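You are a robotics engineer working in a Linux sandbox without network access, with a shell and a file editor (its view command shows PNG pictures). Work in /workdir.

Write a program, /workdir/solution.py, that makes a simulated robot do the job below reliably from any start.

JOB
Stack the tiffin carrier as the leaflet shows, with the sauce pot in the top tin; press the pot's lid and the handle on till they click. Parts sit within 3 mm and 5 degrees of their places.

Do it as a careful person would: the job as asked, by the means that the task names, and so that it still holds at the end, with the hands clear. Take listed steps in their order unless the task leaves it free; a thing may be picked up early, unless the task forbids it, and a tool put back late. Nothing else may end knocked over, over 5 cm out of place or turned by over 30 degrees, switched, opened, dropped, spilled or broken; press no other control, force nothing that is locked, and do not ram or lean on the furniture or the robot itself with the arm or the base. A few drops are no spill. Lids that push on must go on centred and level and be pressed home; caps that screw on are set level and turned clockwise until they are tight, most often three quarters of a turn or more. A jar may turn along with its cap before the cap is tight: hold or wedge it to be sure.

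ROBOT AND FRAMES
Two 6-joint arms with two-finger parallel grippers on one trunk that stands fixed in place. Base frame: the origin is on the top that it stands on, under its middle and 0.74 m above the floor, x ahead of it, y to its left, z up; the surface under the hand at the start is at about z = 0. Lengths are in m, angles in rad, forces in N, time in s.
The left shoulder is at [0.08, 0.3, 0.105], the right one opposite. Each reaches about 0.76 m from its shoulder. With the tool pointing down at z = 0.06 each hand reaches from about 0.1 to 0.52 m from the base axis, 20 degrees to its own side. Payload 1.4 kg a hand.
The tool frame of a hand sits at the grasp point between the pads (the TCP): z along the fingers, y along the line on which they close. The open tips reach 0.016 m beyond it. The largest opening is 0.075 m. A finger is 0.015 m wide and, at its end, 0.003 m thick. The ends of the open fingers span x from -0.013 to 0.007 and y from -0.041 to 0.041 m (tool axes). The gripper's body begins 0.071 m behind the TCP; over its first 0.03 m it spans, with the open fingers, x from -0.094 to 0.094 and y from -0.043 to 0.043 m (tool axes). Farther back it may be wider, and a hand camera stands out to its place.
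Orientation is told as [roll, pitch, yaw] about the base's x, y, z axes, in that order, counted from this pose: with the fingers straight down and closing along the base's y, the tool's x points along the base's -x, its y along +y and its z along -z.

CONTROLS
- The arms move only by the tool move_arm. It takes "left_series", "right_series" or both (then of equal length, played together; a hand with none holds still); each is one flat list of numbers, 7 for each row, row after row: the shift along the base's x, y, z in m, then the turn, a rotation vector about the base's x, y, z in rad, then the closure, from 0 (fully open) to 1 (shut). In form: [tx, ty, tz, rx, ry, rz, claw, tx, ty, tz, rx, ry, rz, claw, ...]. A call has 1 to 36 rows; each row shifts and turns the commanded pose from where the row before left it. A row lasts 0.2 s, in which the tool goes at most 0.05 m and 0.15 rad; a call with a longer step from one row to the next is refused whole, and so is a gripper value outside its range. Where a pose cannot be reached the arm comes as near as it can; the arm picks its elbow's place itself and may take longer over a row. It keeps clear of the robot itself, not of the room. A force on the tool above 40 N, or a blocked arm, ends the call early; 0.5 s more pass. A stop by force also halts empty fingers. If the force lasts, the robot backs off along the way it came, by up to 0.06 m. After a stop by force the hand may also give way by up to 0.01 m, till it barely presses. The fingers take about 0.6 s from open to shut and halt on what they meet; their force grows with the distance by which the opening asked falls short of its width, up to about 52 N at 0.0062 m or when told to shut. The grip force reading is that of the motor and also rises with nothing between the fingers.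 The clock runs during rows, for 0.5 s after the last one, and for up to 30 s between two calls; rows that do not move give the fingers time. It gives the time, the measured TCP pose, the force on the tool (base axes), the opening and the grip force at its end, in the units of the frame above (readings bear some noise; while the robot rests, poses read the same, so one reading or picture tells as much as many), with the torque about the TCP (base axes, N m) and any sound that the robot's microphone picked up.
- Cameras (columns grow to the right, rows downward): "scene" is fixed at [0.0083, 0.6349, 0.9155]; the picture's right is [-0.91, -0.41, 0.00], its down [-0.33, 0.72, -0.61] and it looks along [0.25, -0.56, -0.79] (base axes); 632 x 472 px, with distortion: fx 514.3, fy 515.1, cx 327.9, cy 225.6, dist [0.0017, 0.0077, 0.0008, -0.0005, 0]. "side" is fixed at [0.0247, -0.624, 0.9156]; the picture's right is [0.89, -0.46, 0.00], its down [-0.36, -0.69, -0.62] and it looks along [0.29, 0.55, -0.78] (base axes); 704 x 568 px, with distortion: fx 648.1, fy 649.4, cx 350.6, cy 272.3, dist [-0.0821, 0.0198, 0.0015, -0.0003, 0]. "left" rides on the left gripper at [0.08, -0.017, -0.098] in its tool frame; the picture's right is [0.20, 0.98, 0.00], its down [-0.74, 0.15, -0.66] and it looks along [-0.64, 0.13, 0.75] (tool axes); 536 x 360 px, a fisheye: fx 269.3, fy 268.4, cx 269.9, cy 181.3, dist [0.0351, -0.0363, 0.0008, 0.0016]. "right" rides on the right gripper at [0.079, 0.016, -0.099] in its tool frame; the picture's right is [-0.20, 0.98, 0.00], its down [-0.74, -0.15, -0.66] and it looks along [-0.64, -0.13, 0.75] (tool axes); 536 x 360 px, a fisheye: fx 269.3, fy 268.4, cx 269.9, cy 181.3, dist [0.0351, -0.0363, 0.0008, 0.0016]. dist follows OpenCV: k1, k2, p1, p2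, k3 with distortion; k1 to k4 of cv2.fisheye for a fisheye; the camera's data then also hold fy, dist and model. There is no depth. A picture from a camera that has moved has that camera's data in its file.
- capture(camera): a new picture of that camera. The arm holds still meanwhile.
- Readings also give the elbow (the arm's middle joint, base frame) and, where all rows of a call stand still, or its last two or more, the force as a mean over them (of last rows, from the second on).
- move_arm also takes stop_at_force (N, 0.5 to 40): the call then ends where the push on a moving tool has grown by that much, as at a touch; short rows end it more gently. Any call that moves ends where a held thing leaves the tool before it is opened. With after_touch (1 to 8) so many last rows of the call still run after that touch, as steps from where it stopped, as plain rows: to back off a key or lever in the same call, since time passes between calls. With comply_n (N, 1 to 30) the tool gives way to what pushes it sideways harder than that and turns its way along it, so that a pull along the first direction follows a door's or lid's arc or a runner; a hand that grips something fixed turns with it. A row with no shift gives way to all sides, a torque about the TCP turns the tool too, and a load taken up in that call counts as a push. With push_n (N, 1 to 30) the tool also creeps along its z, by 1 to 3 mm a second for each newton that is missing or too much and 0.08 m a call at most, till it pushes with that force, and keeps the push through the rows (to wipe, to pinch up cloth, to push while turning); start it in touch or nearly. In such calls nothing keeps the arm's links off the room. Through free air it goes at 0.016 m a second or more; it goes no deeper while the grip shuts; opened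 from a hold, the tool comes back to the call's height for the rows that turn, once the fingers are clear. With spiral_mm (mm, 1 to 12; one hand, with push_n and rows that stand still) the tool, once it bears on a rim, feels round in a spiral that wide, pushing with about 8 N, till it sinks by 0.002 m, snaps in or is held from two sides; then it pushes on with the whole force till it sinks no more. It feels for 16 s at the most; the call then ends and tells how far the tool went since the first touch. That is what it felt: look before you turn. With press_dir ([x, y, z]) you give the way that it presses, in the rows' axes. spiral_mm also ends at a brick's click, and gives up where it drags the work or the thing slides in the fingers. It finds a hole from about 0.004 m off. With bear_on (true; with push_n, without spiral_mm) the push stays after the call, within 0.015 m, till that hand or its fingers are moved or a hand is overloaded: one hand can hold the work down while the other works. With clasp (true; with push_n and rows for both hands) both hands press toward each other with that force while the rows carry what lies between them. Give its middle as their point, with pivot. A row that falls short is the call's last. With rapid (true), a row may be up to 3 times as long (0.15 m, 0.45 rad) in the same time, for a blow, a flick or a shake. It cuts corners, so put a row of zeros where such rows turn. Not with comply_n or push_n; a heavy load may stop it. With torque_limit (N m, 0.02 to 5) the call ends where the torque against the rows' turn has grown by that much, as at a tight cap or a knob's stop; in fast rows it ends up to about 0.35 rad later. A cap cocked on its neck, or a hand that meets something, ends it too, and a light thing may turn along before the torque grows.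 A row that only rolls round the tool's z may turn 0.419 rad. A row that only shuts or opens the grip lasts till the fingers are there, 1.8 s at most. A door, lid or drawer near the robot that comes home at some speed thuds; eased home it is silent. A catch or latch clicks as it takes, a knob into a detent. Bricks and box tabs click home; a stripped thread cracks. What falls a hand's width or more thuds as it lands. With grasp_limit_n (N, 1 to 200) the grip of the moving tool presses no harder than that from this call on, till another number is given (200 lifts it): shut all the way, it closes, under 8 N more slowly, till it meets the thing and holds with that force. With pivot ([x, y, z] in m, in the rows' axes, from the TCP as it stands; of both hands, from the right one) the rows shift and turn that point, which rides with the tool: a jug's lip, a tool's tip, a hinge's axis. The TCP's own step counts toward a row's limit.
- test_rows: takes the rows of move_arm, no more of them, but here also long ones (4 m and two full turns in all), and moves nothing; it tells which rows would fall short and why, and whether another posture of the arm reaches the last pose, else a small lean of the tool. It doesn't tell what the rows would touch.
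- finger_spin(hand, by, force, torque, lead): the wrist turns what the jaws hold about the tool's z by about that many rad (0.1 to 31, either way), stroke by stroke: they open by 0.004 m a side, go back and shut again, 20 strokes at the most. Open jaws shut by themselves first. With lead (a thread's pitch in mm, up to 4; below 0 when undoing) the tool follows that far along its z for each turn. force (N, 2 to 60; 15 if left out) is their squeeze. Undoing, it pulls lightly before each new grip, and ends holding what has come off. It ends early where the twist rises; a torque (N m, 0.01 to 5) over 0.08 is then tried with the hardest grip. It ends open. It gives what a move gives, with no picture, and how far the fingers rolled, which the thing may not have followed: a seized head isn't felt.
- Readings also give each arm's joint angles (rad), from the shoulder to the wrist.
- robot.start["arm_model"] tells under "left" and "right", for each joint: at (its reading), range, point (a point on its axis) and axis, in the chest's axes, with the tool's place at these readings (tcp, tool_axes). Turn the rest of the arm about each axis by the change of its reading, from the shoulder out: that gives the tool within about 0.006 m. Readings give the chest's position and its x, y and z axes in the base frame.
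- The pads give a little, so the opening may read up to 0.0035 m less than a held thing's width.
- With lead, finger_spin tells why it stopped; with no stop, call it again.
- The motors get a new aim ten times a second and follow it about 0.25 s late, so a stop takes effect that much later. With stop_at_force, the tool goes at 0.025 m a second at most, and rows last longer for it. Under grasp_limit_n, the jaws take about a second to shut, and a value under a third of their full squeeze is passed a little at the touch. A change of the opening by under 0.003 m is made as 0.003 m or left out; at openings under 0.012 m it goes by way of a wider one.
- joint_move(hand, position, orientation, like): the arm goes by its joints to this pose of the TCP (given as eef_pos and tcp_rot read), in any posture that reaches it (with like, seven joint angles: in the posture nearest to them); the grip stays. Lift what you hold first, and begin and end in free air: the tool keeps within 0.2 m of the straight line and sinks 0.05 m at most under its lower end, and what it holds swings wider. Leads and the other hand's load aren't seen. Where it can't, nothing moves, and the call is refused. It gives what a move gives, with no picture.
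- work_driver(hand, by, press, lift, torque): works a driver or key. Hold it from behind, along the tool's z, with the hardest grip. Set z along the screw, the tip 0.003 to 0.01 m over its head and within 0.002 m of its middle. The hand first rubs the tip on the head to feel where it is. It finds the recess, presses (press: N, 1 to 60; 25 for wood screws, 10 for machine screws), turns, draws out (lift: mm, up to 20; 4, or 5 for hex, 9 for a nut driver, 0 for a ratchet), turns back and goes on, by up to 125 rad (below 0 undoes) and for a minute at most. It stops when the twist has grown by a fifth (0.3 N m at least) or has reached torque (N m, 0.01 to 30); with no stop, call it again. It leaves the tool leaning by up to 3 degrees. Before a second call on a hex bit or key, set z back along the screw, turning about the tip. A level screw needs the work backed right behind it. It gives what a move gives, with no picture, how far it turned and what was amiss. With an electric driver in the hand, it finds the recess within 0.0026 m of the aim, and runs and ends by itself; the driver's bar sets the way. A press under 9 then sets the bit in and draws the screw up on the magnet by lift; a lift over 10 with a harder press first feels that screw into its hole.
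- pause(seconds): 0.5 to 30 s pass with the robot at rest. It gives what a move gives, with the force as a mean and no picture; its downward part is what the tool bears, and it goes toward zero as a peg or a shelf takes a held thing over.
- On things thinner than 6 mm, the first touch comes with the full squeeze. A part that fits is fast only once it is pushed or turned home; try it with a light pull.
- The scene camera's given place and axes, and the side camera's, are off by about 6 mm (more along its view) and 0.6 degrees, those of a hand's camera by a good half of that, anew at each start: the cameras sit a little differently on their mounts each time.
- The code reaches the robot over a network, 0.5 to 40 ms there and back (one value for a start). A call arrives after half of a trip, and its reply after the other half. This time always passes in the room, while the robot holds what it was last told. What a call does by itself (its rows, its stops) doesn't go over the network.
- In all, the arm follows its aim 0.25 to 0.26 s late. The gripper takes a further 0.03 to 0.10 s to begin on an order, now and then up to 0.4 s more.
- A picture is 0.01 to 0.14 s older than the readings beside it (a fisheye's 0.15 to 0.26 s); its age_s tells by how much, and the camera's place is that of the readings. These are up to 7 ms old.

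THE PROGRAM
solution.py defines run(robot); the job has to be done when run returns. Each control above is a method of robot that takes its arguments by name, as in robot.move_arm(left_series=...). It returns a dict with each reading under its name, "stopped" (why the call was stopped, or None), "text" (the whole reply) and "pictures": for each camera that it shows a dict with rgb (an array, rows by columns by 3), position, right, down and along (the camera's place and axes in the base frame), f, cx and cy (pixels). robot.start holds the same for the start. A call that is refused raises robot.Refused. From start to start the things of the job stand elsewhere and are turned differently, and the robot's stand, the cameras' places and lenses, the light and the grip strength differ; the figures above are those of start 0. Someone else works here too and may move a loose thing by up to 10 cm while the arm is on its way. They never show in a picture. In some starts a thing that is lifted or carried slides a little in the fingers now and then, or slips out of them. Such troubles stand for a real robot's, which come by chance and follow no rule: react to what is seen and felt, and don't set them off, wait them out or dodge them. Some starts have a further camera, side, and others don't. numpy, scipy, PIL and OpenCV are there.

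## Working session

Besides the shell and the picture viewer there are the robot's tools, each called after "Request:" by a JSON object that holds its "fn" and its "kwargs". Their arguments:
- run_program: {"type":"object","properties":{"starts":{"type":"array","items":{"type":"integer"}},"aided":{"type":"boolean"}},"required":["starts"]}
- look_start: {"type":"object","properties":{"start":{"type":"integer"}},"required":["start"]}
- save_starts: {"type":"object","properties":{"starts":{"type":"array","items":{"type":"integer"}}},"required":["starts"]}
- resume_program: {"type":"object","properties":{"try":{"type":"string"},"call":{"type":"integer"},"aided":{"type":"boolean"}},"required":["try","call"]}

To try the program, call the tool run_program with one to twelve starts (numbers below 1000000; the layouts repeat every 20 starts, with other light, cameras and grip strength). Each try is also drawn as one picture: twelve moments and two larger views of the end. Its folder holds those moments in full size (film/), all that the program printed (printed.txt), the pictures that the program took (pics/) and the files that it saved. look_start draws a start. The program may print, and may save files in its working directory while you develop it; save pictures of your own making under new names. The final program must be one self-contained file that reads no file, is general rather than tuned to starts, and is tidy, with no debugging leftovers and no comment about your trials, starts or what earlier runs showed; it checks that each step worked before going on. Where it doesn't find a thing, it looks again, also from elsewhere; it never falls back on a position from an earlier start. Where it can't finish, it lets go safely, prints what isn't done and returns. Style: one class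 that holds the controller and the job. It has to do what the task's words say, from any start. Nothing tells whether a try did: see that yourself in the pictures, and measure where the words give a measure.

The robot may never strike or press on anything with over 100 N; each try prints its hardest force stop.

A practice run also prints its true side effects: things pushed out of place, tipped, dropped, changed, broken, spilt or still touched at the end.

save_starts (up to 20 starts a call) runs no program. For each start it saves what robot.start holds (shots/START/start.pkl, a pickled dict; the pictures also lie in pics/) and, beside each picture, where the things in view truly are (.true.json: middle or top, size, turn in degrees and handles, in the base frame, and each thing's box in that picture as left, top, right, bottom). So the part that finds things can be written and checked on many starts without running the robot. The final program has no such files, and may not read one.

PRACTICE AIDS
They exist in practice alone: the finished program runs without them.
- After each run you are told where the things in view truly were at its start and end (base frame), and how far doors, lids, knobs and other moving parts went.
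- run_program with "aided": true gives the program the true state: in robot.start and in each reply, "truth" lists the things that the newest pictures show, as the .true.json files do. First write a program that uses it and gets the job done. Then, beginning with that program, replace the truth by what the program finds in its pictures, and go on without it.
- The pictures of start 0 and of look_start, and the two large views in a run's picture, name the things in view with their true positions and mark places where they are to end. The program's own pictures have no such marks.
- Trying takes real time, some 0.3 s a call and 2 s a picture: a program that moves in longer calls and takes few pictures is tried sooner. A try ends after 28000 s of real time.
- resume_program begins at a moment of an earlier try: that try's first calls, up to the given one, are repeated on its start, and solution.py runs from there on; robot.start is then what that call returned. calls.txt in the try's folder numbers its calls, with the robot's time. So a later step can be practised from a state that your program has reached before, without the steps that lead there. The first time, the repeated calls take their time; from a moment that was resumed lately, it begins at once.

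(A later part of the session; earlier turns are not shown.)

```bash
cd /workdir && cat src/b_see.py src/c_find.py
```

```text
class TiffinJob:
    """The controller of both arms and the job that it does."""

    def __init__(self, robot):
        self.robot = robot
        self.reading = robot.start
        self.lenses = dict(robot.start['pictures'])
        self.random = np.random.default_rng(0)
        self.posture = {hand: joints_for(hand, self.read_tool(hand)) for hand in SIDE}
        self.mount = {hand: inv(self.read_tool(hand)) @ camera_pose(self.lenses[hand]) for hand in SIDE}
        self.opening = dict.fromkeys(SIDE, OPEN)
        self.at_rest = True
        self.holder = {}
        self.hints = {name: [] for name in SHAPES}
        self.misses = dict.fromkeys(SHAPES, 0)
        self.done = []
        self.clicked = set()
        self.setbacks = 0
        self.balance = {}
        self.value, self.index, self.cov = {}, {}, np.zeros((0, 0))
        for camera in self.lenses:
            if camera in SIDE:
                self.believe((camera, 'root'), np.zeros(6), spread(10, 7, 0.8, 0.3))
                self.believe((camera, 'joints'), np.zeros(6), np.diag(np.square([.7, 1, 1.5, 3, 2, 3])) * DEG ** 2)
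                self.believe((camera, 'mount'), np.zeros(6), spread(3.5, 3.5, 0.4, 0.4))
                self.believe((camera, 'play'), np.zeros(6), self.play(camera))
            else:
                self.believe((camera, 'mount'), np.zeros(6), spread(6, 10, 0.7, 0.7))
        for camera, picture in self.lenses.items():
            self.balance[camera] = self.grey_of(picture)

    # ------------------------------------------------------------ what is believed

    def believe(self, key, value, cov):
        """Sets six numbers of the filter afresh: a part's pose, or errors of an arm or camera."""
        if key not in self.index:
            self.index[key] = len(self.cov) + np.arange(6)
            self.cov = np.pad(self.cov, (0, 6))
        at = self.index[key]
        self.value[key] = value
        self.cov[at, :] = self.cov[:, at] = 0
        self.doubt(key, cov)

    def doubt(self, key, cov):
        self.cov[np.ix_(self.index[key], self.index[key])] += cov

    def play(self, hand):
        return spread(1.3, 1.3, 0.4, 0.4) if hand in self.holder.values() else spread(0.6, 0.6, 0.15, 0.15)

    def age_play(self, hand, travel):
        """The play that was measured in an arm's joints holds only near where it was measured."""
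        key, kept = (hand, 'play'), 0.95 * np.exp(-travel / 0.15)
        self.value[key] = self.value[key] * kept
        self.cov[self.index[key], :] *= kept
        self.cov[:, self.index[key]] *= kept
        self.doubt(key, (1 - kept ** 2) * self.play(hand))

    def read_tool(self, hand):
        T = shift(self.reading[hand + '_eef_pos'])
        T[:3, :3] = Rotation.from_euler('xyz', self.reading[hand + '_tcp_rot']).as_matrix()
        return T @ FINGERS_DOWN

    def gap(self, hand):
        return self.reading[hand + '_finger_gap']

    def root_error(self, hand):
        return shift(arm_root(hand)) @ pose(self.value[hand, 'root']) @ shift(-arm_root(hand))

    def tool(self, hand, q=None):
        """Where the tool truly is at joint readings q (the present ones if left out)."""
        q = self.posture[hand] if q is None else q
        arm = tool_at(hand, q + self.value[hand, 'joints'])
        return self.root_error(hand) @ arm @ pose(self.value[hand, 'play'])

    def joints_to(self, hand, T):
        """The joint readings at which the tool truly is at T."""
        arm = inv(self.root_error(hand)) @ T @ inv(pose(self.value[hand, 'play']))
        return joints_for(hand, arm) - self.value[hand, 'joints']

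    def camera_on_tool(self, hand):
        return pose(self.value[hand, 'mount']) @ self.mount[hand]

    def camera(self, camera):
        if camera in SIDE:
            return self.tool(camera) @ self.camera_on_tool(camera)
        return camera_pose(self.lenses[camera]) @ pose(self.value[camera, 'mount'])

    def part(self, name):
        if name in self.holder:
            return self.tool(self.holder[name]) @ self.value[name]
        return self.value['frame'] @ self.value[name] if name in self.done else self.value[name]

    def known(self):
        return [name for name in SHAPES if name in self.value]

    def nudge(self, key, by):
        self.value[key] = self.value[key] @ pose(by) if key in SHAPES else self.value[key] + by

    def linearise(self, camera, name):
        """A part's pose in a camera's axes (the base's for None), and its slope in the filter."""
        def relative():
            return inv(self.camera(camera)) @ self.part(name) if camera else self.part(name)
        T = relative()
        slope = np.zeros((6, len(self.cov)))
        for key in list(self.value):
            if key in (name, name in self.done and 'frame') or key[0] in (camera, self.holder.get(name)):
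                kept = self.value[key]
                for column, by in zip(self.index[key], np.eye(6) * 1e-5):
                    self.nudge(key, by)
                    slope[:, column] = step_of(inv(T) @ relative()) / 1e-5
                    self.value[key] = kept
        return T, slope

    def surprise(self, camera, name, seen, weight):
        """How badly a measured pose, with its weight matrix, agrees with what is believed."""
        T, slope = self.linearise(camera, name)
        miss = weight @ step_of(inv(T) @ seen)
        return miss @ np.linalg.solve(weight @ slope @ self.cov @ slope.T @ weight.T + np.eye(len(weight)), miss)

    def fuse(self, camera, name, seen, weight):
        """Takes in a measured pose of a part with its weight matrix."""
        before, change = dict(self.value), np.zeros(len(self.cov))
        for _ in range(2):
            T, slope = self.linearise(camera, name)
            slope = weight @ slope
            scatter = slope @ self.cov @ slope.T + np.eye(len(weight))
            gain = np.linalg.solve(scatter, slope @ self.cov).T
            change = gain @ (weight @ step_of(inv(T) @ seen) + slope @ change)
            self.value = dict(before)
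            for key in before:
                self.nudge(key, change[self.index[key]])
        self.cov = self.cov - gain @ scatter @ gain.T
        self.cov = (self.cov + self.cov.T) / 2

    # ------------------------------------------------------------ pictures

    def grey_of(self, picture):
        """The colour of the grey work top in a picture."""
        spots = np.array([[x, y, 0] for x in np.arange(0.15, 0.55, 0.01) for y in np.arange(-0.5, 0.5, 0.01)])
        uv = pixels(picture, placed(inv(camera_pose(picture)), spots))
        uv = uv[in_picture(picture, uv)].astype(int)
        rgb = picture['rgb'][uv[:, 1], uv[:, 0]] + 5.0
        rgb = rgb[rgb.mean(1) > 0.7 * np.median(rgb.mean(1))]
        return np.median(rgb / rgb.mean(1, keepdims=True), 0)

    def prepare(self, camera, picture):
        """Adds brightness and colour channels and their slopes to a picture."""
        rgb = cv2.GaussianBlur((picture['rgb'] / self.balance[camera]).astype(np.float32), (0, 0), 0.6)
        opponent = np.array([[1 / 3, .707, .408], [1 / 3, -.707, .408], [1 / 3, 0, -.816]], np.float32)
        channels = rgb @ opponent
        channels /= max(np.percentile(channels[..., 0], 60), 20)
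        smooth = cv2.GaussianBlur(channels, (0, 0), 0.6)
        return dict(picture, camera=camera, channels=channels, maps={},
                    chroma=cv2.GaussianBlur(np.log(rgb + 10) @ opponent[:, 1:], (0, 0), 1.0),
                    slopes=[cv2.Sobel(smooth, -1, dx, 1 - dx, ksize=1) / 2 for dx in (1, 0)])

    def snap(self, camera):
        self.settle()
        return self.prepare(camera, self.robot.capture(camera=camera)['pictures'][camera])

    @staticmethod
    def response(change, cue):
        """How much a change of the channels, going outward, looks like an edge of this kind."""
        if cue == 'any':
            return np.sqrt(np.square(change).sum(-1))
        dark, _, paint = cue.rpartition(' on ')
        if paint == 'dark':
            return change[..., 0]
        hue = PAINTS[paint][0] * DEG
        gain = change[..., 1] * float(np.cos(hue)) + change[..., 2] * float(np.sin(hue))
        if dark:
            return change[..., 0] + np.maximum(gain, 0)
        return -gain * (2.0 if paint in ('cream', 'pink', 'wood') else 1.3)

    def edge_map(self, view, cue, blur):
        """Edge strength, up to 255, for each of 16 outward directions, blurred by so many pixels."""
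        if (cue, blur) not in view['maps']:
            if blur:
                maps = [cv2.GaussianBlur(m, (0, 0), blur) for m in self.edge_map(view, cue, 0)]
            else:
                dx, dy = view['slopes']
                ways = [self.response(dx * float(c) + dy * float(s), cue) for c, s, _ in circle(16)]
                maps = [np.maximum(ways[i] - 1.5 * np.maximum(ways[i - 4], ways[i - 12]), 0) for i in range(16)]
                maps = [(255 * m / (m + 0.025)).astype(np.uint8) for m in maps]
            view['maps'][cue, blur] = np.array(maps)
        return view['maps'][cue, blur]

    @staticmethod
    def painted(view, paint, uv, faded=1.0):
        inside = in_picture(view, uv, 1)
        u, v = np.moveaxis(np.where(inside[..., None], uv + 0.5, 0).astype(int), -1, 0)
        if paint == 'dark':
            return inside & (view['channels'][v, u, 0] < 0.75)
        hue, width, least, most = PAINTS[paint]
        a, b = np.moveaxis(view['chroma'][v, u], -1, 0)
        off = (np.arctan2(b, a) / DEG - hue + 180) % 360 - 180
        return inside & (np.abs(off) <= width) & (np.hypot(a, b) >= faded * least) & (np.hypot(a, b) < most)

    def hidden_by(self, name, T, eye, points, grow):
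        eye, points = placed(inv(T), eye[None])[0], placed(inv(T), points)
        hidden = np.any([hides(planes, eye, points, grow) for planes in SHAPES[name]['solids']], 0)
        if 'hollow' in SHAPES[name] and eye[2] > SHAPES[name]['hollow'][1] * MM:
            radius, top, _ = np.array(SHAPES[name]['hollow']) * MM
            through = eye + (points - eye) * ((top - eye[2]) / (points[:, 2] - eye[2] - 1e-9))[:, None]
            hidden &= np.maximum(np.hypot(*through.T[:2]), np.hypot(*points.T[:2]) - 0.5 * MM) > radius
        return hidden

    def hidden_by_arm(self, hand, eye, points, own):
        back = inv(self.tool(hand))
        near, far = placed(back, eye[None])[0], placed(back, points)
        hidden = np.any([hides(planes, near, far, 1.5 * MM) for planes in hand_solids(round(self.gap(hand), 3))], 0)
        balls = self.arm_balls(hand, self.posture[hand])
        balls = balls[-sum(map(len, LINK_BALLS)) - (0 if own else 5):]
        ray = points - eye
        t = ((balls[:, :3] - eye) @ ray.T / np.square(ray).sum(1)).clip(0, 1)
        miss = np.linalg.norm(eye + t[..., None] * ray - balls[:, None, :3], axis=2)
        return hidden | (miss < 0.85 * balls[:, 3:]).any(0)

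    def in_sight(self, camera, spots, but=None):
        """Which spots a camera sees, with no arm or known part before them."""
        T = self.camera(camera)
        seen = in_picture(self.lenses[camera], pixels(self.lenses[camera], placed(inv(T), spots)))
        for name in self.known():
            if name != but:
                seen &= ~self.hidden_by(name, self.part(name), T[:3, 3], spots, 0.7 * MM)
        for hand in SIDE:
            seen &= ~self.hidden_by_arm(hand, T[:3, 3], spots, hand == camera)
        return seen

    def visible(self, view, name, T, points):
        """Which points of a part, at pose T in the camera's axes, are in sight."""
        own = self.hidden_by(name, T, np.zeros(3), placed(T, points), -0.8 * MM)
        return ~own & self.in_sight(view['camera'], placed(self.camera(view['camera']) @ T, points), name)

    def samples(self, view, name, T, which='edges'):
        """The visible edge samples of a part: pixels, outward normals, and how the pixels move with it."""
        points, tangents, outward, cues, pitch = outline(SHAPES[name][which], inv(T)[:3, 3])
        uv = pixels(view, placed(T @ pose(np.vstack([np.zeros(6), np.eye(6) * 1e-5])), points))
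        motion = np.moveaxis(uv[1:] - uv[0], 0, -1) / 1e-5
        along, out = [(motion[..., :3] @ way[..., None])[..., 0] for way in (tangents, outward)]
        normals = unit(along[:, ::-1] * [1, -1])
        normals *= np.where((normals * out).sum(1) < 0, -1, 1)[:, None]
        weights = np.minimum(np.linalg.norm(along, axis=1) * pitch / 3, 1.5)
        keep = self.visible(view, name, T, points)
        return dict(uv=uv[0][keep], motion=motion[keep], normals=normals[keep], cues=cues[keep],
                    slope=(normals[:, None] @ motion)[keep, 0], weights=weights[keep],
                    share=weights[keep].sum() / weights.sum())

    def edge_score(self, view, seen, steps, blur):
        """The mean edge strength under the samples, for each of many small moves of their part."""
        rows, columns = view['rgb'].shape[:2]
        way = np.round(np.arctan2(*seen['normals'].T[::-1]) * 8 / np.pi).astype(int) % 16
        total, thin = np.zeros(len(steps)), 1 + len(way) // 150
        for cue in sorted(set(seen['cues'])):
            k = np.flatnonzero(seen['cues'] == cue)[::thin]
            u, v = [(steps @ seen['motion'][k, i].T + seen['uv'][k, i] + 0.5).astype(int).clip(0, size - 1)
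                    for i, size in enumerate((columns, rows))]
            total += self.edge_map(view, cue, blur)[way[k], v, u] @ seen['weights'][k]
        return total * thin / 255 / (seen['weights'].sum() + 3)

    def align(self, view, name, T, cov, which='edges', tries=1):
        """Searches round pose T, as far as cov allows, and yields good matches of the outline."""
        seen, prior = self.samples(view, name, T, which), inv(cov)
        if len(seen['uv']) < 12:
            return

        def draw(seen, about, cov, count, blur):
            steps = self.random.normal(size=(count, 6)) @ np.linalg.cholesky(cov).T
            steps[0] = 0
            odds = 0.004 * (((steps + about) @ prior) * (steps + about)).sum(1) / (1 + blur)
            return steps[np.argsort(odds - self.edge_score(view, seen, steps, blur))]

        reach = reach_of(seen, cov)
        blur = 3 if reach > 8 else 2 if reach > 2.5 else 1
        starts = draw(seen, np.zeros(6), 1.4 * cov, int(np.clip(1500 * reach, 1000, 9000)), blur)[:400]
        for _ in range(tries):
            best = T @ pose(starts[0])
            for size, sharper in ((2.5, 2), (1.6, 1), (1.0, 1), (0.5, 0))[2 * (blur == 1):]:
                local = self.samples(view, name, best, which) if size in (2.5, 1.0) else local
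                if len(local['uv']) < 12:
                    break
                tight = inv(prior + 6 * local['slope'].T @ local['slope'] / len(local['uv']) / size ** 2 / 2)
                step = draw(local, step_of(inv(T) @ best), tight, 900, sharper)[:3].mean(0)
                best, local = best @ pose(step), dict(local, uv=local['uv'] + local['motion'] @ step)
            else:
                yield best
            for taken in (starts[0], step_of(inv(T) @ best)):
< truncated lines 290-317 >
... return 0.0
        offset, strength, true_way = self.match(view, seen, 1.5)
        return ((np.abs(offset) < 1) & (strength > 0.014) & true_way) @ seen['weights'] / (seen['weights'].sum() + 2)

    def refine(self, view, name, T, cov, which='edges'):
        """Fits the outline to a fraction of a pixel. Gives the pose, its weight matrix, the share
        of the visible outline that lies on an edge and the share that is visible."""
        start, prior = T, inv(cov)
        for reach in (2.5, 2.0, 1.5):
            seen = self.samples(view, name, T, which)
            if len(seen['uv']) < 12:
                return None
            offset, strength, true_way = self.match(view, seen, reach)
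            trust = seen['weights'] * (0.3 + 0.7 * true_way) * strength ** 2 / (strength ** 2 + 0.03 ** 2) / 0.6 ** 2
            change, slope = np.zeros(6), seen['slope']
            for _ in range(5):
                weights = trust / (1 + np.square((offset - slope @ change) / (0.3 * reach))) ** 2
                information, pull = slope.T @ (slope * weights[:, None]), slope.T @ (weights * offset)
                change = np.linalg.solve(information + prior, pull - prior @ step_of(inv(start) @ T))
            last, T = T, T @ pose(change)
        floor = np.sqrt(spread(0.2, 0.2, 0.2, 0.2))
        sizes, ways = np.linalg.eigh(floor @ information @ floor)
        sizes, ways = sizes[sizes > 1e-3], ways[:, sizes > 1e-3]
        free = ways @ (ways.T @ floor @ (pull - information @ change) / sizes)
        return dict(pose=T, measured=last @ pose(change + floor @ free),
                    weight=np.sqrt(sizes / (1 + sizes))[:, None] * ways.T @ inv(floor),
                    support=self.support(view, dict(seen, uv=seen['uv'] + seen['motion'] @ change)),
                    share=seen['share'], length=seen['weights'].sum())

    def best_fit(self, view, name, T, cov, which='edges', tries=1):
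        """The best of several fits near pose T, or None."""
        best = None
        for start in self.align(view, name, T, cov, which, tries):
            fit = self.refine(view, name, start, cov, which)
            if fit and (best is None or fit['support'] > best['support']):
                best = fit
                if fit['support'] > 0.88:
                    break
        return best

    def has_colours(self, view, name, T):
        """Whether the visible patches of a part have the colours that they should."""
        eye = inv(T)[:3, 3]
        for paint, patch in SHAPES[name].get('patches', {}).items():
            if name == 'handle':
                patch = patch + unit((eye - patch) * [0, 1, 1]) * 9 * MM
            else:
                patch = placed(spin('z', np.arctan2(eye[1], eye[0])), patch)
            if name == 'lid' and eye[2] < 0.6 * np.hypot(*eye[:2]):
                patch = placed(spin('z', np.arctan2(eye[1], eye[0])), wall_patch(24.4, 4, 10))
            patch = patch[self.visible(view, name, T, patch)]
            from_above = paint in TINS + ('white',) and np.hypot(*eye[:2]) < patch[:, 0].max(initial=0) + 0.2 * eye[2]
            hits = self.painted(view, paint, pixels(view, placed(T, patch)), 0.7)
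            if len(patch) > 1 and not from_above and hits.mean() < 0.4:
                return False
        return True

    def convincing(self, view, name, fit, least, beyond_doubt=1.0):
        """Whether enough of a fit lies on edges; short of beyond_doubt, its colours count too."""
        return (fit is not None and fit['length'] > 12 and fit['support'] > least
                and (fit['support'] > beyond_doubt or self.has_colours(view, name, fit['pose'])))

    def proven(self, view, name, fit):
        """Whether a fit is good enough to stand without anything known before."""
        if not self.convincing(view, name, fit, PROOF[name]) or fit['share'] < 0.6:
            return False
        if 'marks' in SHAPES[name] and self.support(view, self.samples(view, name, fit['pose'], 'marks')) < 0.4:
            return False
        return name == 'leaflet' or np.linalg.norm(fit['pose'][:3, 3]) < 0.46

    def track(self, view, name, slack):
        """Measures a part near where it is believed to be; slack is how far it may have moved.
        Gives the fit, False if the part is not there, or None if the picture cannot tell."""
        camera = view['camera']
        T, slope = self.linearise(camera, name)
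        seen = self.samples(view, name, T)
        if seen['share'] < 0.25 or seen['weights'].sum() < 14 or np.linalg.norm(T[:3, 3]) > 0.52:
            return None
        near = 2 * slope @ self.cov @ slope.T + spread(0.7, 0.7, 0.7, 0.7)
        unsure = name not in self.holder and reach_of(seen, near) > 7
        fits = []
        for cov in (near, near + slack):
            fit = self.best_fit(view, name, T, cov, tries=3)
            plain = PROOF[name] - (0.16 if name in self.holder else 0.06)
            if self.proven(view, name, fit) if unsure else self.convincing(view, name, fit, PROOF[name] - 0.16, plain):
                fits.append(fit)
                if fit['support'] > PROOF[name] and name not in self.holder:
                    break
        if not fits:
            return False if seen['share'] > 0.45 and not unsure else None
        fit = fits[-1] if fits[-1]['support'] > fits[0]['support'] + 0.02 else fits[0]
        measure = camera, name, fit['measured'], fit['weight']
        fit['surprise'] = self.surprise(*measure)
        if fit['surprise'] > 25:
            if fit['support'] < PROOF[name] - 0.08 or unsure or (fit['share'] < 0.4 and name not in self.holder):
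                return None
            self.doubt((camera, 'play'), self.play(camera))
            self.doubt(name, slack)
            if self.surprise(*measure) > 20:
                self.doubt(name, 10 * slack)
        self.fuse(*measure)
        return fit

    # ------------------------------------------------------------ finding things

    def resting_poses(self, name):
        """The ways a part can lie on the top, about the spot where its colour or disc is."""
        if name == 'handle':
            lying = shift([0, -48 * MM, 13 * MM]) @ spin('x', -95 * DEG)
            return [(np.eye(4), np.pi), (lying, 2 * np.pi)]
        return [(np.eye(4), SHAPES[name].get('turn', 0))]

    def ring_score(self, view, middles, radii, cue):
        """For each middle, the mean edge strength along level circles round it."""
        back, score = inv(self.camera(view['camera'])).astype(np.float32), np.zeros(len(middles))
        for out, radius in zip(circle(24), itertools.cycle(radii)):
            uv, ahead = [pixels(view, placed(back, (middles + radius * MM * out + way).astype(np.float32)))
                         for way in (0, MM * np.cross(UP, out))]
            way = np.round(np.arctan2(*(ahead - uv).T[::-1]) * 8 / np.pi).astype(int) + 4
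            inside = in_picture(view, uv)
            u, v = np.where(inside[:, None], uv + 0.5, 0).astype(int).T
            score += inside * self.edge_map(view, cue, 2)[way % 16, v, u]
        return score / 24 / 255

    def likely_spots(self, view, name, rest, count):
        """Places on the top where the picture hints at the part, the best first."""
        pitch, camera = 4 * MM, self.camera(view['camera'])
        xs, ys = np.arange(0.08, 0.68, pitch), np.arange(-0.58, 0.66, pitch)
        grid = np.stack(np.meshgrid(xs, ys, [BOARD], indexing='ij'), -1)[:, :, 0]
        if name == 'frame':
            score = in_picture(view, pixels(view, placed(inv(camera), grid))) * 1.0
        else:
            paint, patch = next(iter(SHAPES[name]['patches'].items()))
            middle = placed(rest, patch).mean(0)
            spots = grid + unit((camera[:3, 3] - grid) * [1, 1, 0]) * middle[0] + middle[2] * UP
            hits = self.painted(view, paint, pixels(view, placed(inv(camera), spots)))
            score = cv2.GaussianBlur(hits.astype(np.float32), (0, 0), {'pot': 8, 'lid': 12, 'handle': 12}.get(name, 20) * MM / pitch)
            score[score < 0.1] = 0
        for other in self.known():
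            if other not in (name, 'leaflet', 'frame') and other not in self.holder:
                keep_off = 0.05 if other in TINS + ('cover',) else 0.02
                score[np.linalg.norm((grid - self.part(other)[:3, 3])[..., :2], axis=2) < keep_off] = 0
        if view['camera'] in SIDE:
            score[np.linalg.norm(grid - camera[:3, 3], axis=2) > 0.7] = 0
        if 'leaflet' in self.value:
            score[score > 0] *= ~self.hidden_by('leaflet', self.part('leaflet'), camera[:3, 3], grid[score > 0] + 0.02 * UP, 0)
        middles, least = grid[score > 0], 0.1
        if name == 'frame':
            score[score > 0] = (self.ring_score(view, middles + 3 * MM * UP, [56], 'any')
                                - 1.5 * self.ring_score(view, middles + 3 * MM * UP, [38, 18, 30], 'any'))
            least = 0.03
        elif name in TINS + ('cover',):
            ring = (6, 55, 'cream') if name == 'cover' else (43, 55.4, 'dark on ' + name)
            score[score > 0] = score[score > 0] ** 0.3 * self.ring_score(view, middles + ring[0] * MM * UP, ring[1:2], ring[2])
            least = 0.04
        found = []
        while len(found) < count and score.max() > least:
            found.append(grid[np.unravel_index(score.argmax(), score.shape)])
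            score[np.linalg.norm(grid - found[-1], axis=2) < 0.03] = 0
        return found

    def camera_doubt(self, camera, name, T):
        """How unsure the camera's own pose leaves a part that is truly at T."""
        kept = dict(self.value), self.cov.copy(), dict(self.index)
        self.believe(name, T, np.zeros((6, 6)))
        slope = self.linearise(camera, name)[1]
        cov = slope @ self.cov @ slope.T
        self.value, self.cov, self.index = kept
        return cov

    def best_turn(self, view, name, T, which, span, blur, about=np.eye(4)):
        """Turns a part about the z axis of another frame in it till its edges match best."""
        options = T @ about @ spin('z', np.arange(0, span, 6 * DEG)) @ inv(about)
        scores = []
        for option in options:
            seen = self.samples(view, name, option, which)
            scores.append(self.edge_score(view, seen, np.zeros((1, 6)), blur)[0] * seen['share'] ** 0.2)
        return options[np.argmax(scores)]

    def fit_at(self, view, name, spot, rest, span):
        """Fits a part that the picture shows at a spot of the top, turned any way."""
        back = inv(self.camera(view['camera']))
        T = back @ shift(spot)
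        tilt = {'pot': 11, 'lid': 9, 'frame': 0.3, 'handle': 3}.get(name, 4)
        wide = self.camera_doubt(view['camera'], name, shift(spot)) + spread(60, 3, tilt, 5 if name == 'handle' else 1)
        across = np.linalg.svd(inv(T)[None, :3, 3])[2][1:] @ np.eye(3, 6)
        wide = inv(inv(wide) + across.T @ across / ((7 if name in TINS else 5) * MM) ** 2)
        near, unturned = spread(1.5, 1.5, 2, 4), spread(0, 0, 0, 30)
        if name == 'handle':
            T = self.best_turn(view, name, T @ rest, 'edges', span, 3, inv(rest))
            turn = np.kron(np.eye(2), (inv(T) @ back)[:3, :3])
            return self.best_fit(view, name, T, turn @ wide @ turn.T + spread(2, 2, 2, 2), tries=4)
        if 'body' not in SHAPES[name]:
            return self.best_fit(view, name, T, wide, tries=8)
        fit = self.best_fit(view, name, T, wide, 'body', 4)
        if not self.convincing(view, name, fit, 0.55):
            return None
        if name == 'frame':
            T = self.best_turn(view, name, back @ shift((inv(back) @ fit['pose'])[:3, 3]), 'marks', span, 3)
            turn = np.kron(np.eye(2), (inv(T) @ back)[:3, :3])
            near = turn @ inv(inv(wide + unturned) + fit['weight'].T @ fit['weight'] / 16) @ turn.T
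            near[5, :] = near[:, 5] = 0
            return self.best_fit(view, name, T, near + spread(1, 1, 1, 4), tries=4)
        return self.best_fit(view, name, self.best_turn(view, name, fit['pose'], 'marks', span, 1), near)

    def fits_on_stack(self, view, name):
        """Fits of a part that may have come to rest in or over its place."""
        place = inv(self.camera(view['camera'])) @ self.place_of(name)[0]
        heights = range(0, STEPS[name]['entry'], 16) if self.setbacks else []
        return [self.best_fit(view, name, place @ shift(UP * height * MM), spread(3 if name in TINS else 9, 7, 5, 2), tries=2)
                for height in heights]

    def detect(self, view, name):
        """Looks for a part anywhere on the top; where the picture only hints at it, that is noted."""
        eye, fits = self.camera(view['camera'])[:3, 3], []
        for rest, span in self.resting_poses(name):
            spots = self.likely_spots(view, name, rest, 3)
            self.hints[name] += spots[:2]
            for spot in spots:
                if np.linalg.norm(spot - eye) < 0.5:
                    fits.append(self.fit_at(view, name, spot, rest, span))
                    if self.proven(view, name, fits[-1]):
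                        break
        if name == self.next_part() and 'frame' in self.value:
            fits += self.fits_on_stack(view, name)
        fits = [fit for fit in fits if self.proven(view, name, fit)]
        if not fits:
            return None
        fit = max(fits, key=lambda f: f['support'])
        self.adopt(view, name, fit)
        return fit

    def adopt(self, view, name, fit):
        """Starts the belief about a part from one fit."""
        T = self.camera(view['camera']) @ fit['pose']
        self.believe(name, T, spread(40, 40, 15, 15))
        if name != 'handle' and T[2, 3] < 0.035:
            level = shift(T[:3, 3] * [1, 1, 0] + UP * (5 * MM if name == 'leaflet' else BOARD)) @ spin('z', yaw_of(T))
            height, tilt = {'frame': (0.3, 0.1), 'leaflet': (2, 0.5)}.get(name, (4, 10))
            self.fuse(None, name, level, np.diag([0, 0, 1 / (height * MM), 1 / (tilt * DEG), 1 / (tilt * DEG), 0])[2:5])
        self.fuse(view['camera'], name, fit['measured'], fit['weight'] * (0.1 if name == 'leaflet' else 1))
        self.hints[name], self.misses[name] = [], 0

    def detect_leaflet(self, view):
        """Looks for the leaflet's stand, which the arms have to keep off, behind the frame."""
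        back, frame = inv(self.camera(view['camera'])), self.part('frame')[:3, 3]
        fits = []
        for dx, dy in itertools.product((0.11, 0.16), (-0.08, 0, 0.08)):
            T = shift([frame[0] + dx, frame[1] + dy, 5 * MM])
            wide = self.camera_doubt(view['camera'], 'leaflet', T) + spread(22, 2, 0.5, 4)
            fit = self.best_fit(view, 'leaflet', back @ T, wide, tries=2)
            if self.proven(view, 'leaflet', fit):
                fits.append(fit)
        if fits:
            self.adopt(view, 'leaflet', max(fits, key=lambda f: f['support']))
            self.hints = {name: [] for name in SHAPES}
        return bool(fits)
```

```bash
cd /workdir && cat src/d_plan.py src/e_move.py
```

```text
    # ------------------------------------------------------------ planning

    @contextlib.contextmanager
    def imagine(self, postures):
        """Lets the arms stand in other postures for a while, in thought only."""
        real = self.posture
        self.posture = {**real, **postures}
        try:
            yield
        finally:
            self.posture = real

    def held(self, hand):
        return next((name for name, holder in self.holder.items() if holder == hand), None)

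    def arm_balls(self, hand, q, gap=None):
        """Balls (x, y, z, radius) that cover an arm, the gripper's first."""
        gap = self.gap(hand) if gap is None else gap
        links = self.root_error(hand) @ np.array(arm_links(hand, q + self.value[hand, 'joints']))
        groups = zip(links[[3, 0, 1, 2]], [hand_balls(hand, gap)] + LINK_BALLS)
        return np.concatenate([np.concatenate([placed(T, b[:, :3]), np.broadcast_to(
            b[:, 3:], T.shape[:-2] + (len(b), 1))], -1) for T, b in groups], -2)

    def loaded_balls(self, hand, q):
        """Balls that cover an arm and what it holds."""
        balls, name = self.arm_balls(hand, q), self.held(hand)
        if name is None:
            return balls
        skin = placed(self.tool(hand, q) @ self.value[name], SHAPES[name]['skin'])
        return np.concatenate([balls, np.concatenate([skin, 0 * skin[..., :1]], -1)], -2)

    def part_distance(self, name, points):
        """How far points are from a part, as far as that is under a hand's width."""
        shape, local = SHAPES[name], placed(inv(self.part(name)), points)
        distance = np.full(points.shape[:-1], 0.2)
        near = np.abs(local).max(-1) < {'leaflet': 1, 'frame': 0.32}.get(name, 0.18)
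        local = local[near]
        outside = np.min([depth_outside(planes, local) for planes in shape.get('bulk', shape['solids'])], 0)
        if 'hollow' in shape:
            radius, _, floor = np.array(shape['hollow']) * MM
            outside = np.maximum(outside, np.minimum(radius - np.hypot(*local.T[:2]), local[:, 2] - floor))
        distance[near] = outside
        return distance

    def clearance(self, hand, balls, ignore=(), floor=BOARD, crowd=()):
        """For each posture's balls, the least distance to the parts, the room and the robot."""
        points, radii = balls[..., :3], balls[..., 3]
        height = points[..., 2] - floor
        height[:, HAND_BALLS:HAND_BALLS + 2] = 1
        if ignore:
            height[:, BLADE_BALLS] = 1
        rooms = [height] + [depth_outside(planes, points) + 0.02 * (radii > 0.044) for planes in FIXTURES]
        rooms += [self.part_distance(name, points) for name in self.known()
                  if name not in ignore and name not in self.holder]
        if 'frame' in self.value:
            rooms.append(np.maximum(0.56 - np.abs(points[..., 1] - self.part('frame')[1, 3] - 0.0), points[..., 2] - 0.08))
        if 'frame' not in self.value or 'leaflet' not in self.value:
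            front = self.part('frame')[0, 3] + 0.12 if 'frame' in self.value else 0
            rooms.append(np.maximum(depth_outside(TALL_THINGS, points), front - points[..., 0]))
        room = np.delete(np.min(rooms, 0) - radii, HAND_BALLS, 1).min(-1)
        others = np.vstack([self.loaded_balls(OTHER[hand], self.posture[OTHER[hand]]), *crowd]
                           + [[*arm_root(OTHER[hand])[:2], 0.04, 0.06]])
        room = np.minimum(room, self.ball_gaps(balls, others) - 0.008)
        own_base = np.broadcast_to([*arm_root(hand)[:2], 0.04, 0.06], (len(balls), 1, 4))
        own = np.concatenate([balls[:, HAND_BALLS:HAND_BALLS + 8], own_base], 1)
        front = np.delete(balls, np.arange(HAND_BALLS, HAND_BALLS + sum(map(len, LINK_BALLS))), 1)
        return np.minimum(room, self.ball_gaps(front, own))

    def ball_gaps(self, first, second):
        """For each set of balls in first, its least distance to the second balls."""
        if len(first) > 40:
            second = np.broadcast_to(second, (len(first),) + second.shape[-2:])
            return np.concatenate([self.ball_gaps(first[i:i + 40], second[i:i + 40]) for i in range(0, len(first), 40)])
        first, second = first.astype(np.float32), np.swapaxes(second, -1, -2).astype(np.float32)
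        a, b = first[..., :3], second[..., :3, :]
        squares = np.square(a).sum(-1, keepdims=True) + np.square(b).sum(-2, keepdims=True) - 2 * a @ b
        return (np.sqrt(np.abs(squares)) - first[..., 3:] - second[..., 3:, :]).min((-1, -2))

    def leg(self, hand, start, end, level):
        """Postures from start to end: by the joints, or with the tool on a straight line."""
        t = np.linspace(0, 1, 2 + int(travel_of(end - start) / 0.012))[:, None]
        if not level:
            return start + t * (end - start)
        first = self.tool(hand, start)
        return self.joints_to(hand, moved(first, t * gap_between(first, self.tool(hand, end))))

    def route(self, hand, goal, level):
        """A clear way to a posture, as a list of legs; a level one keeps the load upright."""
        ends = np.array([self.posture[hand], goal])
        end_room = self.clearance(hand, self.loaded_balls(hand, ends), floor=0.05) - 2 * MM
        end_tools, least_room = self.tool(hand, ends), min(0.11, *joint_room(ends)) - 0.02

        def advance(start, end):
            """How far an arm gets on the way between two postures, and whether that is all of it."""
            q = self.leg(hand, start, end, level)
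            away = np.linalg.norm(self.tool(hand, q)[:, None, :3, 3] - end_tools[:, :3, 3], axis=2)
            needed = np.minimum((end_room + 8 * margin * away).min(1), margin)
            clear = (joint_room(q) > least_room) & (np.abs(np.diff(q, axis=0, prepend=q[:1])).max(1) < 0.25)
            clear &= self.clearance(hand, self.loaded_balls(hand, q), floor=0.05) > needed
            return (end, True) if clear.all() else (q[max(clear.argmin() - 2, 0)], False)

        def via(scatter):
            t, noise = self.random.uniform(-0.3, 1.3, 1).clip(0, 1), self.random.normal(size=6) * scatter
            if not level:
                return ends[0] + t * (ends[1] - ends[0]) + noise * [0.4, 0.4, 0.4, 0.5, 0.5, 0.6]
            step = t * gap_between(*end_tools[::-1]) * [1, 1, 1, 0, 0, 1] + noise * [0.1, 0.1, 0.06, 0, 0, 0.6]
            return self.joints_to(hand, moved(end_tools[1], step))

        for margin in (0.025, 0.014, 0.005):
            way = self.connect(ends, advance, via)
            if way:
                return [self.leg(hand, start, end, level) for start, end in zip(way, way[1:])]
        raise Trouble(f'the {hand} arm finds no clear way')

    @staticmethod
    def connect(ends, advance, via):
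        """Grows a tree of clear moves from either end till they meet; gives the corners of the way."""
        trees = [[[ends[0]]], [[ends[1]]]]
        for turn in range(240):
            target = via(0.4 + turn / 160) if turn else ends[1]
            if turn and joint_room(target) < 0.1:
                continue
            for tree in trees[::(-1) ** turn]:
                branch = min(tree, key=lambda corners: travel_of(corners[-1] - target))
                target, met = advance(branch[-1], target)
                tree.append(branch + [target])
            if met:
                corners = trees[0][-1] + trees[1][-1][-2::-1]
                way = corners[:1]
                while len(corners) > 1:
                    skip = next((i for i in range(len(corners) - 1, 1, -1) if advance(corners[0], corners[i])[1]), 1)
                    corners = corners[skip:]
                    way.append(corners[0])
                return way
        return None

    def vantages(self, hand, spot, sight, distances, elevations, crowd=()):
        """Postures from which a hand's camera sees a spot, the best first. The function sight
        tells, for an arm that is imagined there, how good the view is."""
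        draw, count = self.random.uniform, 30000
        camera = (shift(spot) @ spin('z', draw(0, 2 * np.pi, count))
                  @ spin('y', (90 + draw(*elevations, count)) * DEG) @ shift(-UP * draw(*distances, (count, 1)))
                  @ spin('z', draw(0, 2 * np.pi, count)) @ spin('y', draw(-25, 25, count) * DEG)
                  @ spin('x', -draw(8, 22, count) * DEG))
        q = self.joints_to(hand, camera @ inv(self.camera_on_tool(hand)))
        q = q[joint_room(q) > 0.12][:1500 if len(crowd) else 500]
        if len(q):
            q = q[self.clearance(hand, self.loaded_balls(hand, q), floor=0.05, crowd=crowd) > 0.03]
        effort = travel_of(q - self.posture[hand]) + 0.5 * travel_of(q - PARK)
        scored = []
        for i in np.argsort(effort)[:60]:
            with self.imagine({hand: q[i]}):
                scored.append((sight() - 0.15 * effort[i], i))
        return [q[i] for _, i in sorted(scored, reverse=True)]

    def share_seen(self, camera, name):
        view = dict(self.lenses[camera], camera=camera)
        return self.samples(view, name, inv(self.camera(camera)) @ self.part(name))['share']

    def place_of(self, name):
        """Where a part belongs, turned in each of the ways that fit."""
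        step = STEPS[name]
        below = self.part(step['on'])
        level = shift(placed(below, UP[None] * step['height'] * MM)[0]) @ spin('z', yaw_of(self.part('frame')))
        return level @ like_turns(name)

    def way_in(self, name, place):
        """A part's poses before the rods, over its place, and on down into it."""
        across = self.part('frame')[:3, 1]
        hover = STEPS[name]['hover'] * MM * UP
        offsets = [hover + 4 * MM * UP - 0.06 * across * np.sign(across[0])] + [hover * t for t in np.linspace(1, 0, 5)]
        return np.array([shift(offset) @ place for offset in offsets])

    def backed_off(self, name, tool, by):
        """Tool poses from which open fingers can go straight to a grasp, or leave it."""
        return tool @ shift(-UP * by) if name == 'handle' else shift(UP * by) @ tool

    def ease(self, hand, name, tools, finger_room):
        """How easily an arm goes through rows of tool poses: 1 is with room to spare, under 0 not at all."""
        q = self.joints_to(hand, tools)
        ease = np.minimum(joint_room(q).min(0) / 0.15, 1.0)
        able = ease > 0
        if able.any():
            with self.imagine({OTHER[hand]: PARK}):
                balls = self.arm_balls(hand, q[:, able].reshape(-1, 6), (STEPS[name]['width'] + finger_room) * MM)
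                room = self.clearance(hand, balls, ignore=(name,)).reshape(len(q), -1).min(0)
            ease[able] = np.minimum(ease[able], (room + 2 * MM) / 0.014)
        return ease - 0.03 * np.abs(q[-1, ..., 3:]).sum(-1)

    def ease_of_taking(self, hand, name, part):
        """For each like turn of a part that lies at this pose and each grasp, the ease and the tool's pose."""
        tools = part @ like_turns(name)[:, None] @ STEPS[name]['grasps']
        ease = self.ease(hand, name, np.array([shift(UP * 0.05) @ tools, self.backed_off(name, tools, 0.045),
                                               self.backed_off(name, tools, 0.02), tools]), TAKING_ROOM)
        if name not in TINS:
            ease = np.minimum(ease, 2.5 - np.abs(tools[..., 2, 1]) / np.sin(15 * DEG))
            ease -= 0.5 * np.abs(tools[..., 2, 1])
        return ease, tools

    def ease_of_placing(self, hand, name, grasps):
        """For each like turn of a part's place and each grasp, the ease of setting it in."""
        tools = self.way_in(name, self.place_of(name))[:, :, None] @ grasps
        ease = self.ease(hand, name, np.concatenate([self.backed_off(name, tools[-1:], 0.022), tools]), LEAVING_ROOM)
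        if 'click' in STEPS[name]:
            q = self.joints_to(hand, tools[-1])
            pressing = q + lead_for(hand, q, HARDEST_PRESS * np.eye(6)[2])
            ease = np.minimum(ease, 0.4 + joint_room(pressing) / 0.2)
        return ease

    def choose_grasp(self, name, part):
        """The ease, the hand and the tool's pose on the part that suit both taking it from this
        pose and placing it; where nothing suits both, those that suit taking it."""
        options = []
        for hand in SIDE:
            grasps = STEPS[name]['grasps']
            taking, tools = self.ease_of_taking(hand, name, part)
            placing = self.ease_of_placing(hand, name, grasps).max(0)
            both = np.minimum(taking, placing)
            merit = both + 0.1 * (taking + placing) - 0.3 * grasps[:, 2, 2] * (name != 'handle')
            merit += self.random.normal(size=merit.shape) * 0.03 * min(self.setbacks, 3)
            merit = np.where(both > 0, merit, taking - tools[..., 2, 2] - 10)
            best = np.unravel_index(merit.argmax(), merit.shape)
            options.append((merit[best], taking[best], both[best], hand, inv(part) @ tools[best]))
        return max(options, key=lambda option: option[0])[1:]

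    # ------------------------------------------------------------ moving

    def note(self, reply):
        """Takes in the readings of a reply."""
        self.reading, self.at_rest = reply, True
        if any(sound in str(reply.get('heard')) for sound in ('click', 'snap')):
            self.clicked.add(self.next_part())
        for hand in SIDE:
            q = joints_for(hand, self.read_tool(hand))
            travel = travel_of(q - self.posture[hand])
            self.posture[hand] = q
            if travel > 0.3 * MM:
                self.age_play(hand, travel)
                self.at_rest = False

    def settle(self):
        for _ in range(8):
            if not self.at_rest:
                self.note(self.robot.pause(seconds=0.5))

    def send(self, hand, steps, **options):
        """Plays rows of shifts and turns; tells whether all of them ran."""
        rows = np.column_stack([steps, np.full(len(steps), 1 - self.opening[hand] / OPEN)])
        for first in range(0, len(rows), 36):
            self.note(self.robot.move_arm(**{hand + '_series': rows[first:first + 36].ravel().tolist()}, **options))
            if self.reading['stopped'] or 'out of reach' in self.reading['text']:
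                return False
        return True

    def follow(self, hand, legs, pace, **options):
        """Moves along legs of postures by so much a row, easing into and out of each."""
        steps = []
        for q in legs:
            along = np.concatenate([[0], np.cumsum(travel_of(np.diff(q, axis=0)) + 1e-9)])
            turn = np.linalg.norm(gap_between(*tool_at(hand, np.array([q[:-1], q[1:]])))[:, 3:], axis=1).sum()
            count = int(max(along[-1] / pace, turn / (4 * pace))) + 1
            speeds = np.array([0.5] + [1] * count + [0.5, 0.2]) if count > 1 else np.ones(1)
            marks = np.concatenate([[0], np.cumsum(speeds)]) * along[-1] / speeds.sum()
            tools = tool_at(hand, np.stack([np.interp(marks, along, joint) for joint in q.T], 1))
            for step in gap_between(tools[:-1], tools[1:]):
                pieces = int(max(np.linalg.norm(step[:3]) / 0.045, np.linalg.norm(step[3:]) / 0.14)) + 1
                steps += [step / pieces] * pieces
            steps.append(np.zeros(6))
        ran = self.send(hand, np.array(steps), **options)
        self.settle()
        return ran

    def travel(self, hand, goal):
        """Takes an arm to a posture through free air."""
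        for _ in range(4):
            if travel_of(goal - self.posture[hand]) < 0.02:
                return
            loaded = self.held(hand) is not None
            self.follow(hand, self.route(hand, goal, loaded), 0.016 if loaded else 0.025)
            self.check_hold(hand)
        raise Trouble(f'the {hand} arm does not get where it should')

    def glide(self, hand, target, pace=0.008, **options):
        """Moves the tool on a straight line to a true pose."""
        q = self.leg(hand, self.posture[hand], self.joints_to(hand, target), True)
        q[0] = self.posture[hand]
        return self.follow(hand, [q], pace, **options)

    def wrench(self, hand):
        force = self.reading.get(hand + '_mean force', self.reading[hand + '_force'])
        return np.concatenate([force, self.reading[hand + '_torque']])

    def creep(self, hand, target, within, firmness=8):
        """Glides to a pose and makes up for what the soft joints leave out. Gives False if
        something holds the tool back with more than firmness."""
        free = self.wrench(hand)
        for _ in range(5):
            miss = gap_between(self.tool(hand), target)
            if np.linalg.norm(miss[:3]) < within and np.linalg.norm(miss[3:]) < within / 0.07:
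                break
            self.glide(hand, target, stop_at_force=2 * firmness)
            self.check_hold(hand)
            if np.linalg.norm((self.wrench(hand) - free)[:3]) > firmness:
                return False
        return True

    def touch_down(self, hand, steps):
        """Lowers the tool little by little till what it holds stands on something."""
        free = self.wrench(hand)[2]
        for _ in range(steps):
            self.glide(hand, shift(-3 * MM * UP) @ self.tool(hand))
            if self.wrench(hand)[2] - free > 2.5:
                return

    def press(self, hand, name):
        """Pushes straight down through the middle of a part, harder step by step, till it clicks.
        The joints' aims are led so that no force goes sideways."""
        aim, height = self.posture[hand], self.tool(hand)[2, 3]
        free, felt = self.wrench(hand), np.zeros(6)
        push = np.concatenate([UP, np.cross((self.part(name) - self.tool(hand))[:3, 3], UP)])
        for force in np.linspace(0, HARDEST_PRESS, 9)[1:]:
            if name in self.clicked or height - self.tool(hand)[2, 3] > 0.02:
                break
            last, aim = aim, aim + lead_for(hand, self.posture[hand], force * push - felt)
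            if not self.follow(hand, [self.leg(hand, last, aim, False)], 0.006):
                break
            felt = force * push + (self.wrench(hand) - free - force * push) * (0.7 if force > 8 else 0)
        for _ in range(4):
            felt = self.wrench(hand) - free
            if felt[2] < 3.5:
                break
            last, aim = aim, aim - 0.8 * lead_for(hand, self.posture[hand], felt)
            self.follow(hand, [self.leg(hand, last, aim, False)], 0.012)

    def set_fingers(self, hand, opening, **options):
        self.opening[hand] = opening
        self.send(hand, np.zeros((3, 6)), **options)
        self.settle()

    def park(self, hand):
        if not self.held(hand):
            self.travel(hand, PARK)
```

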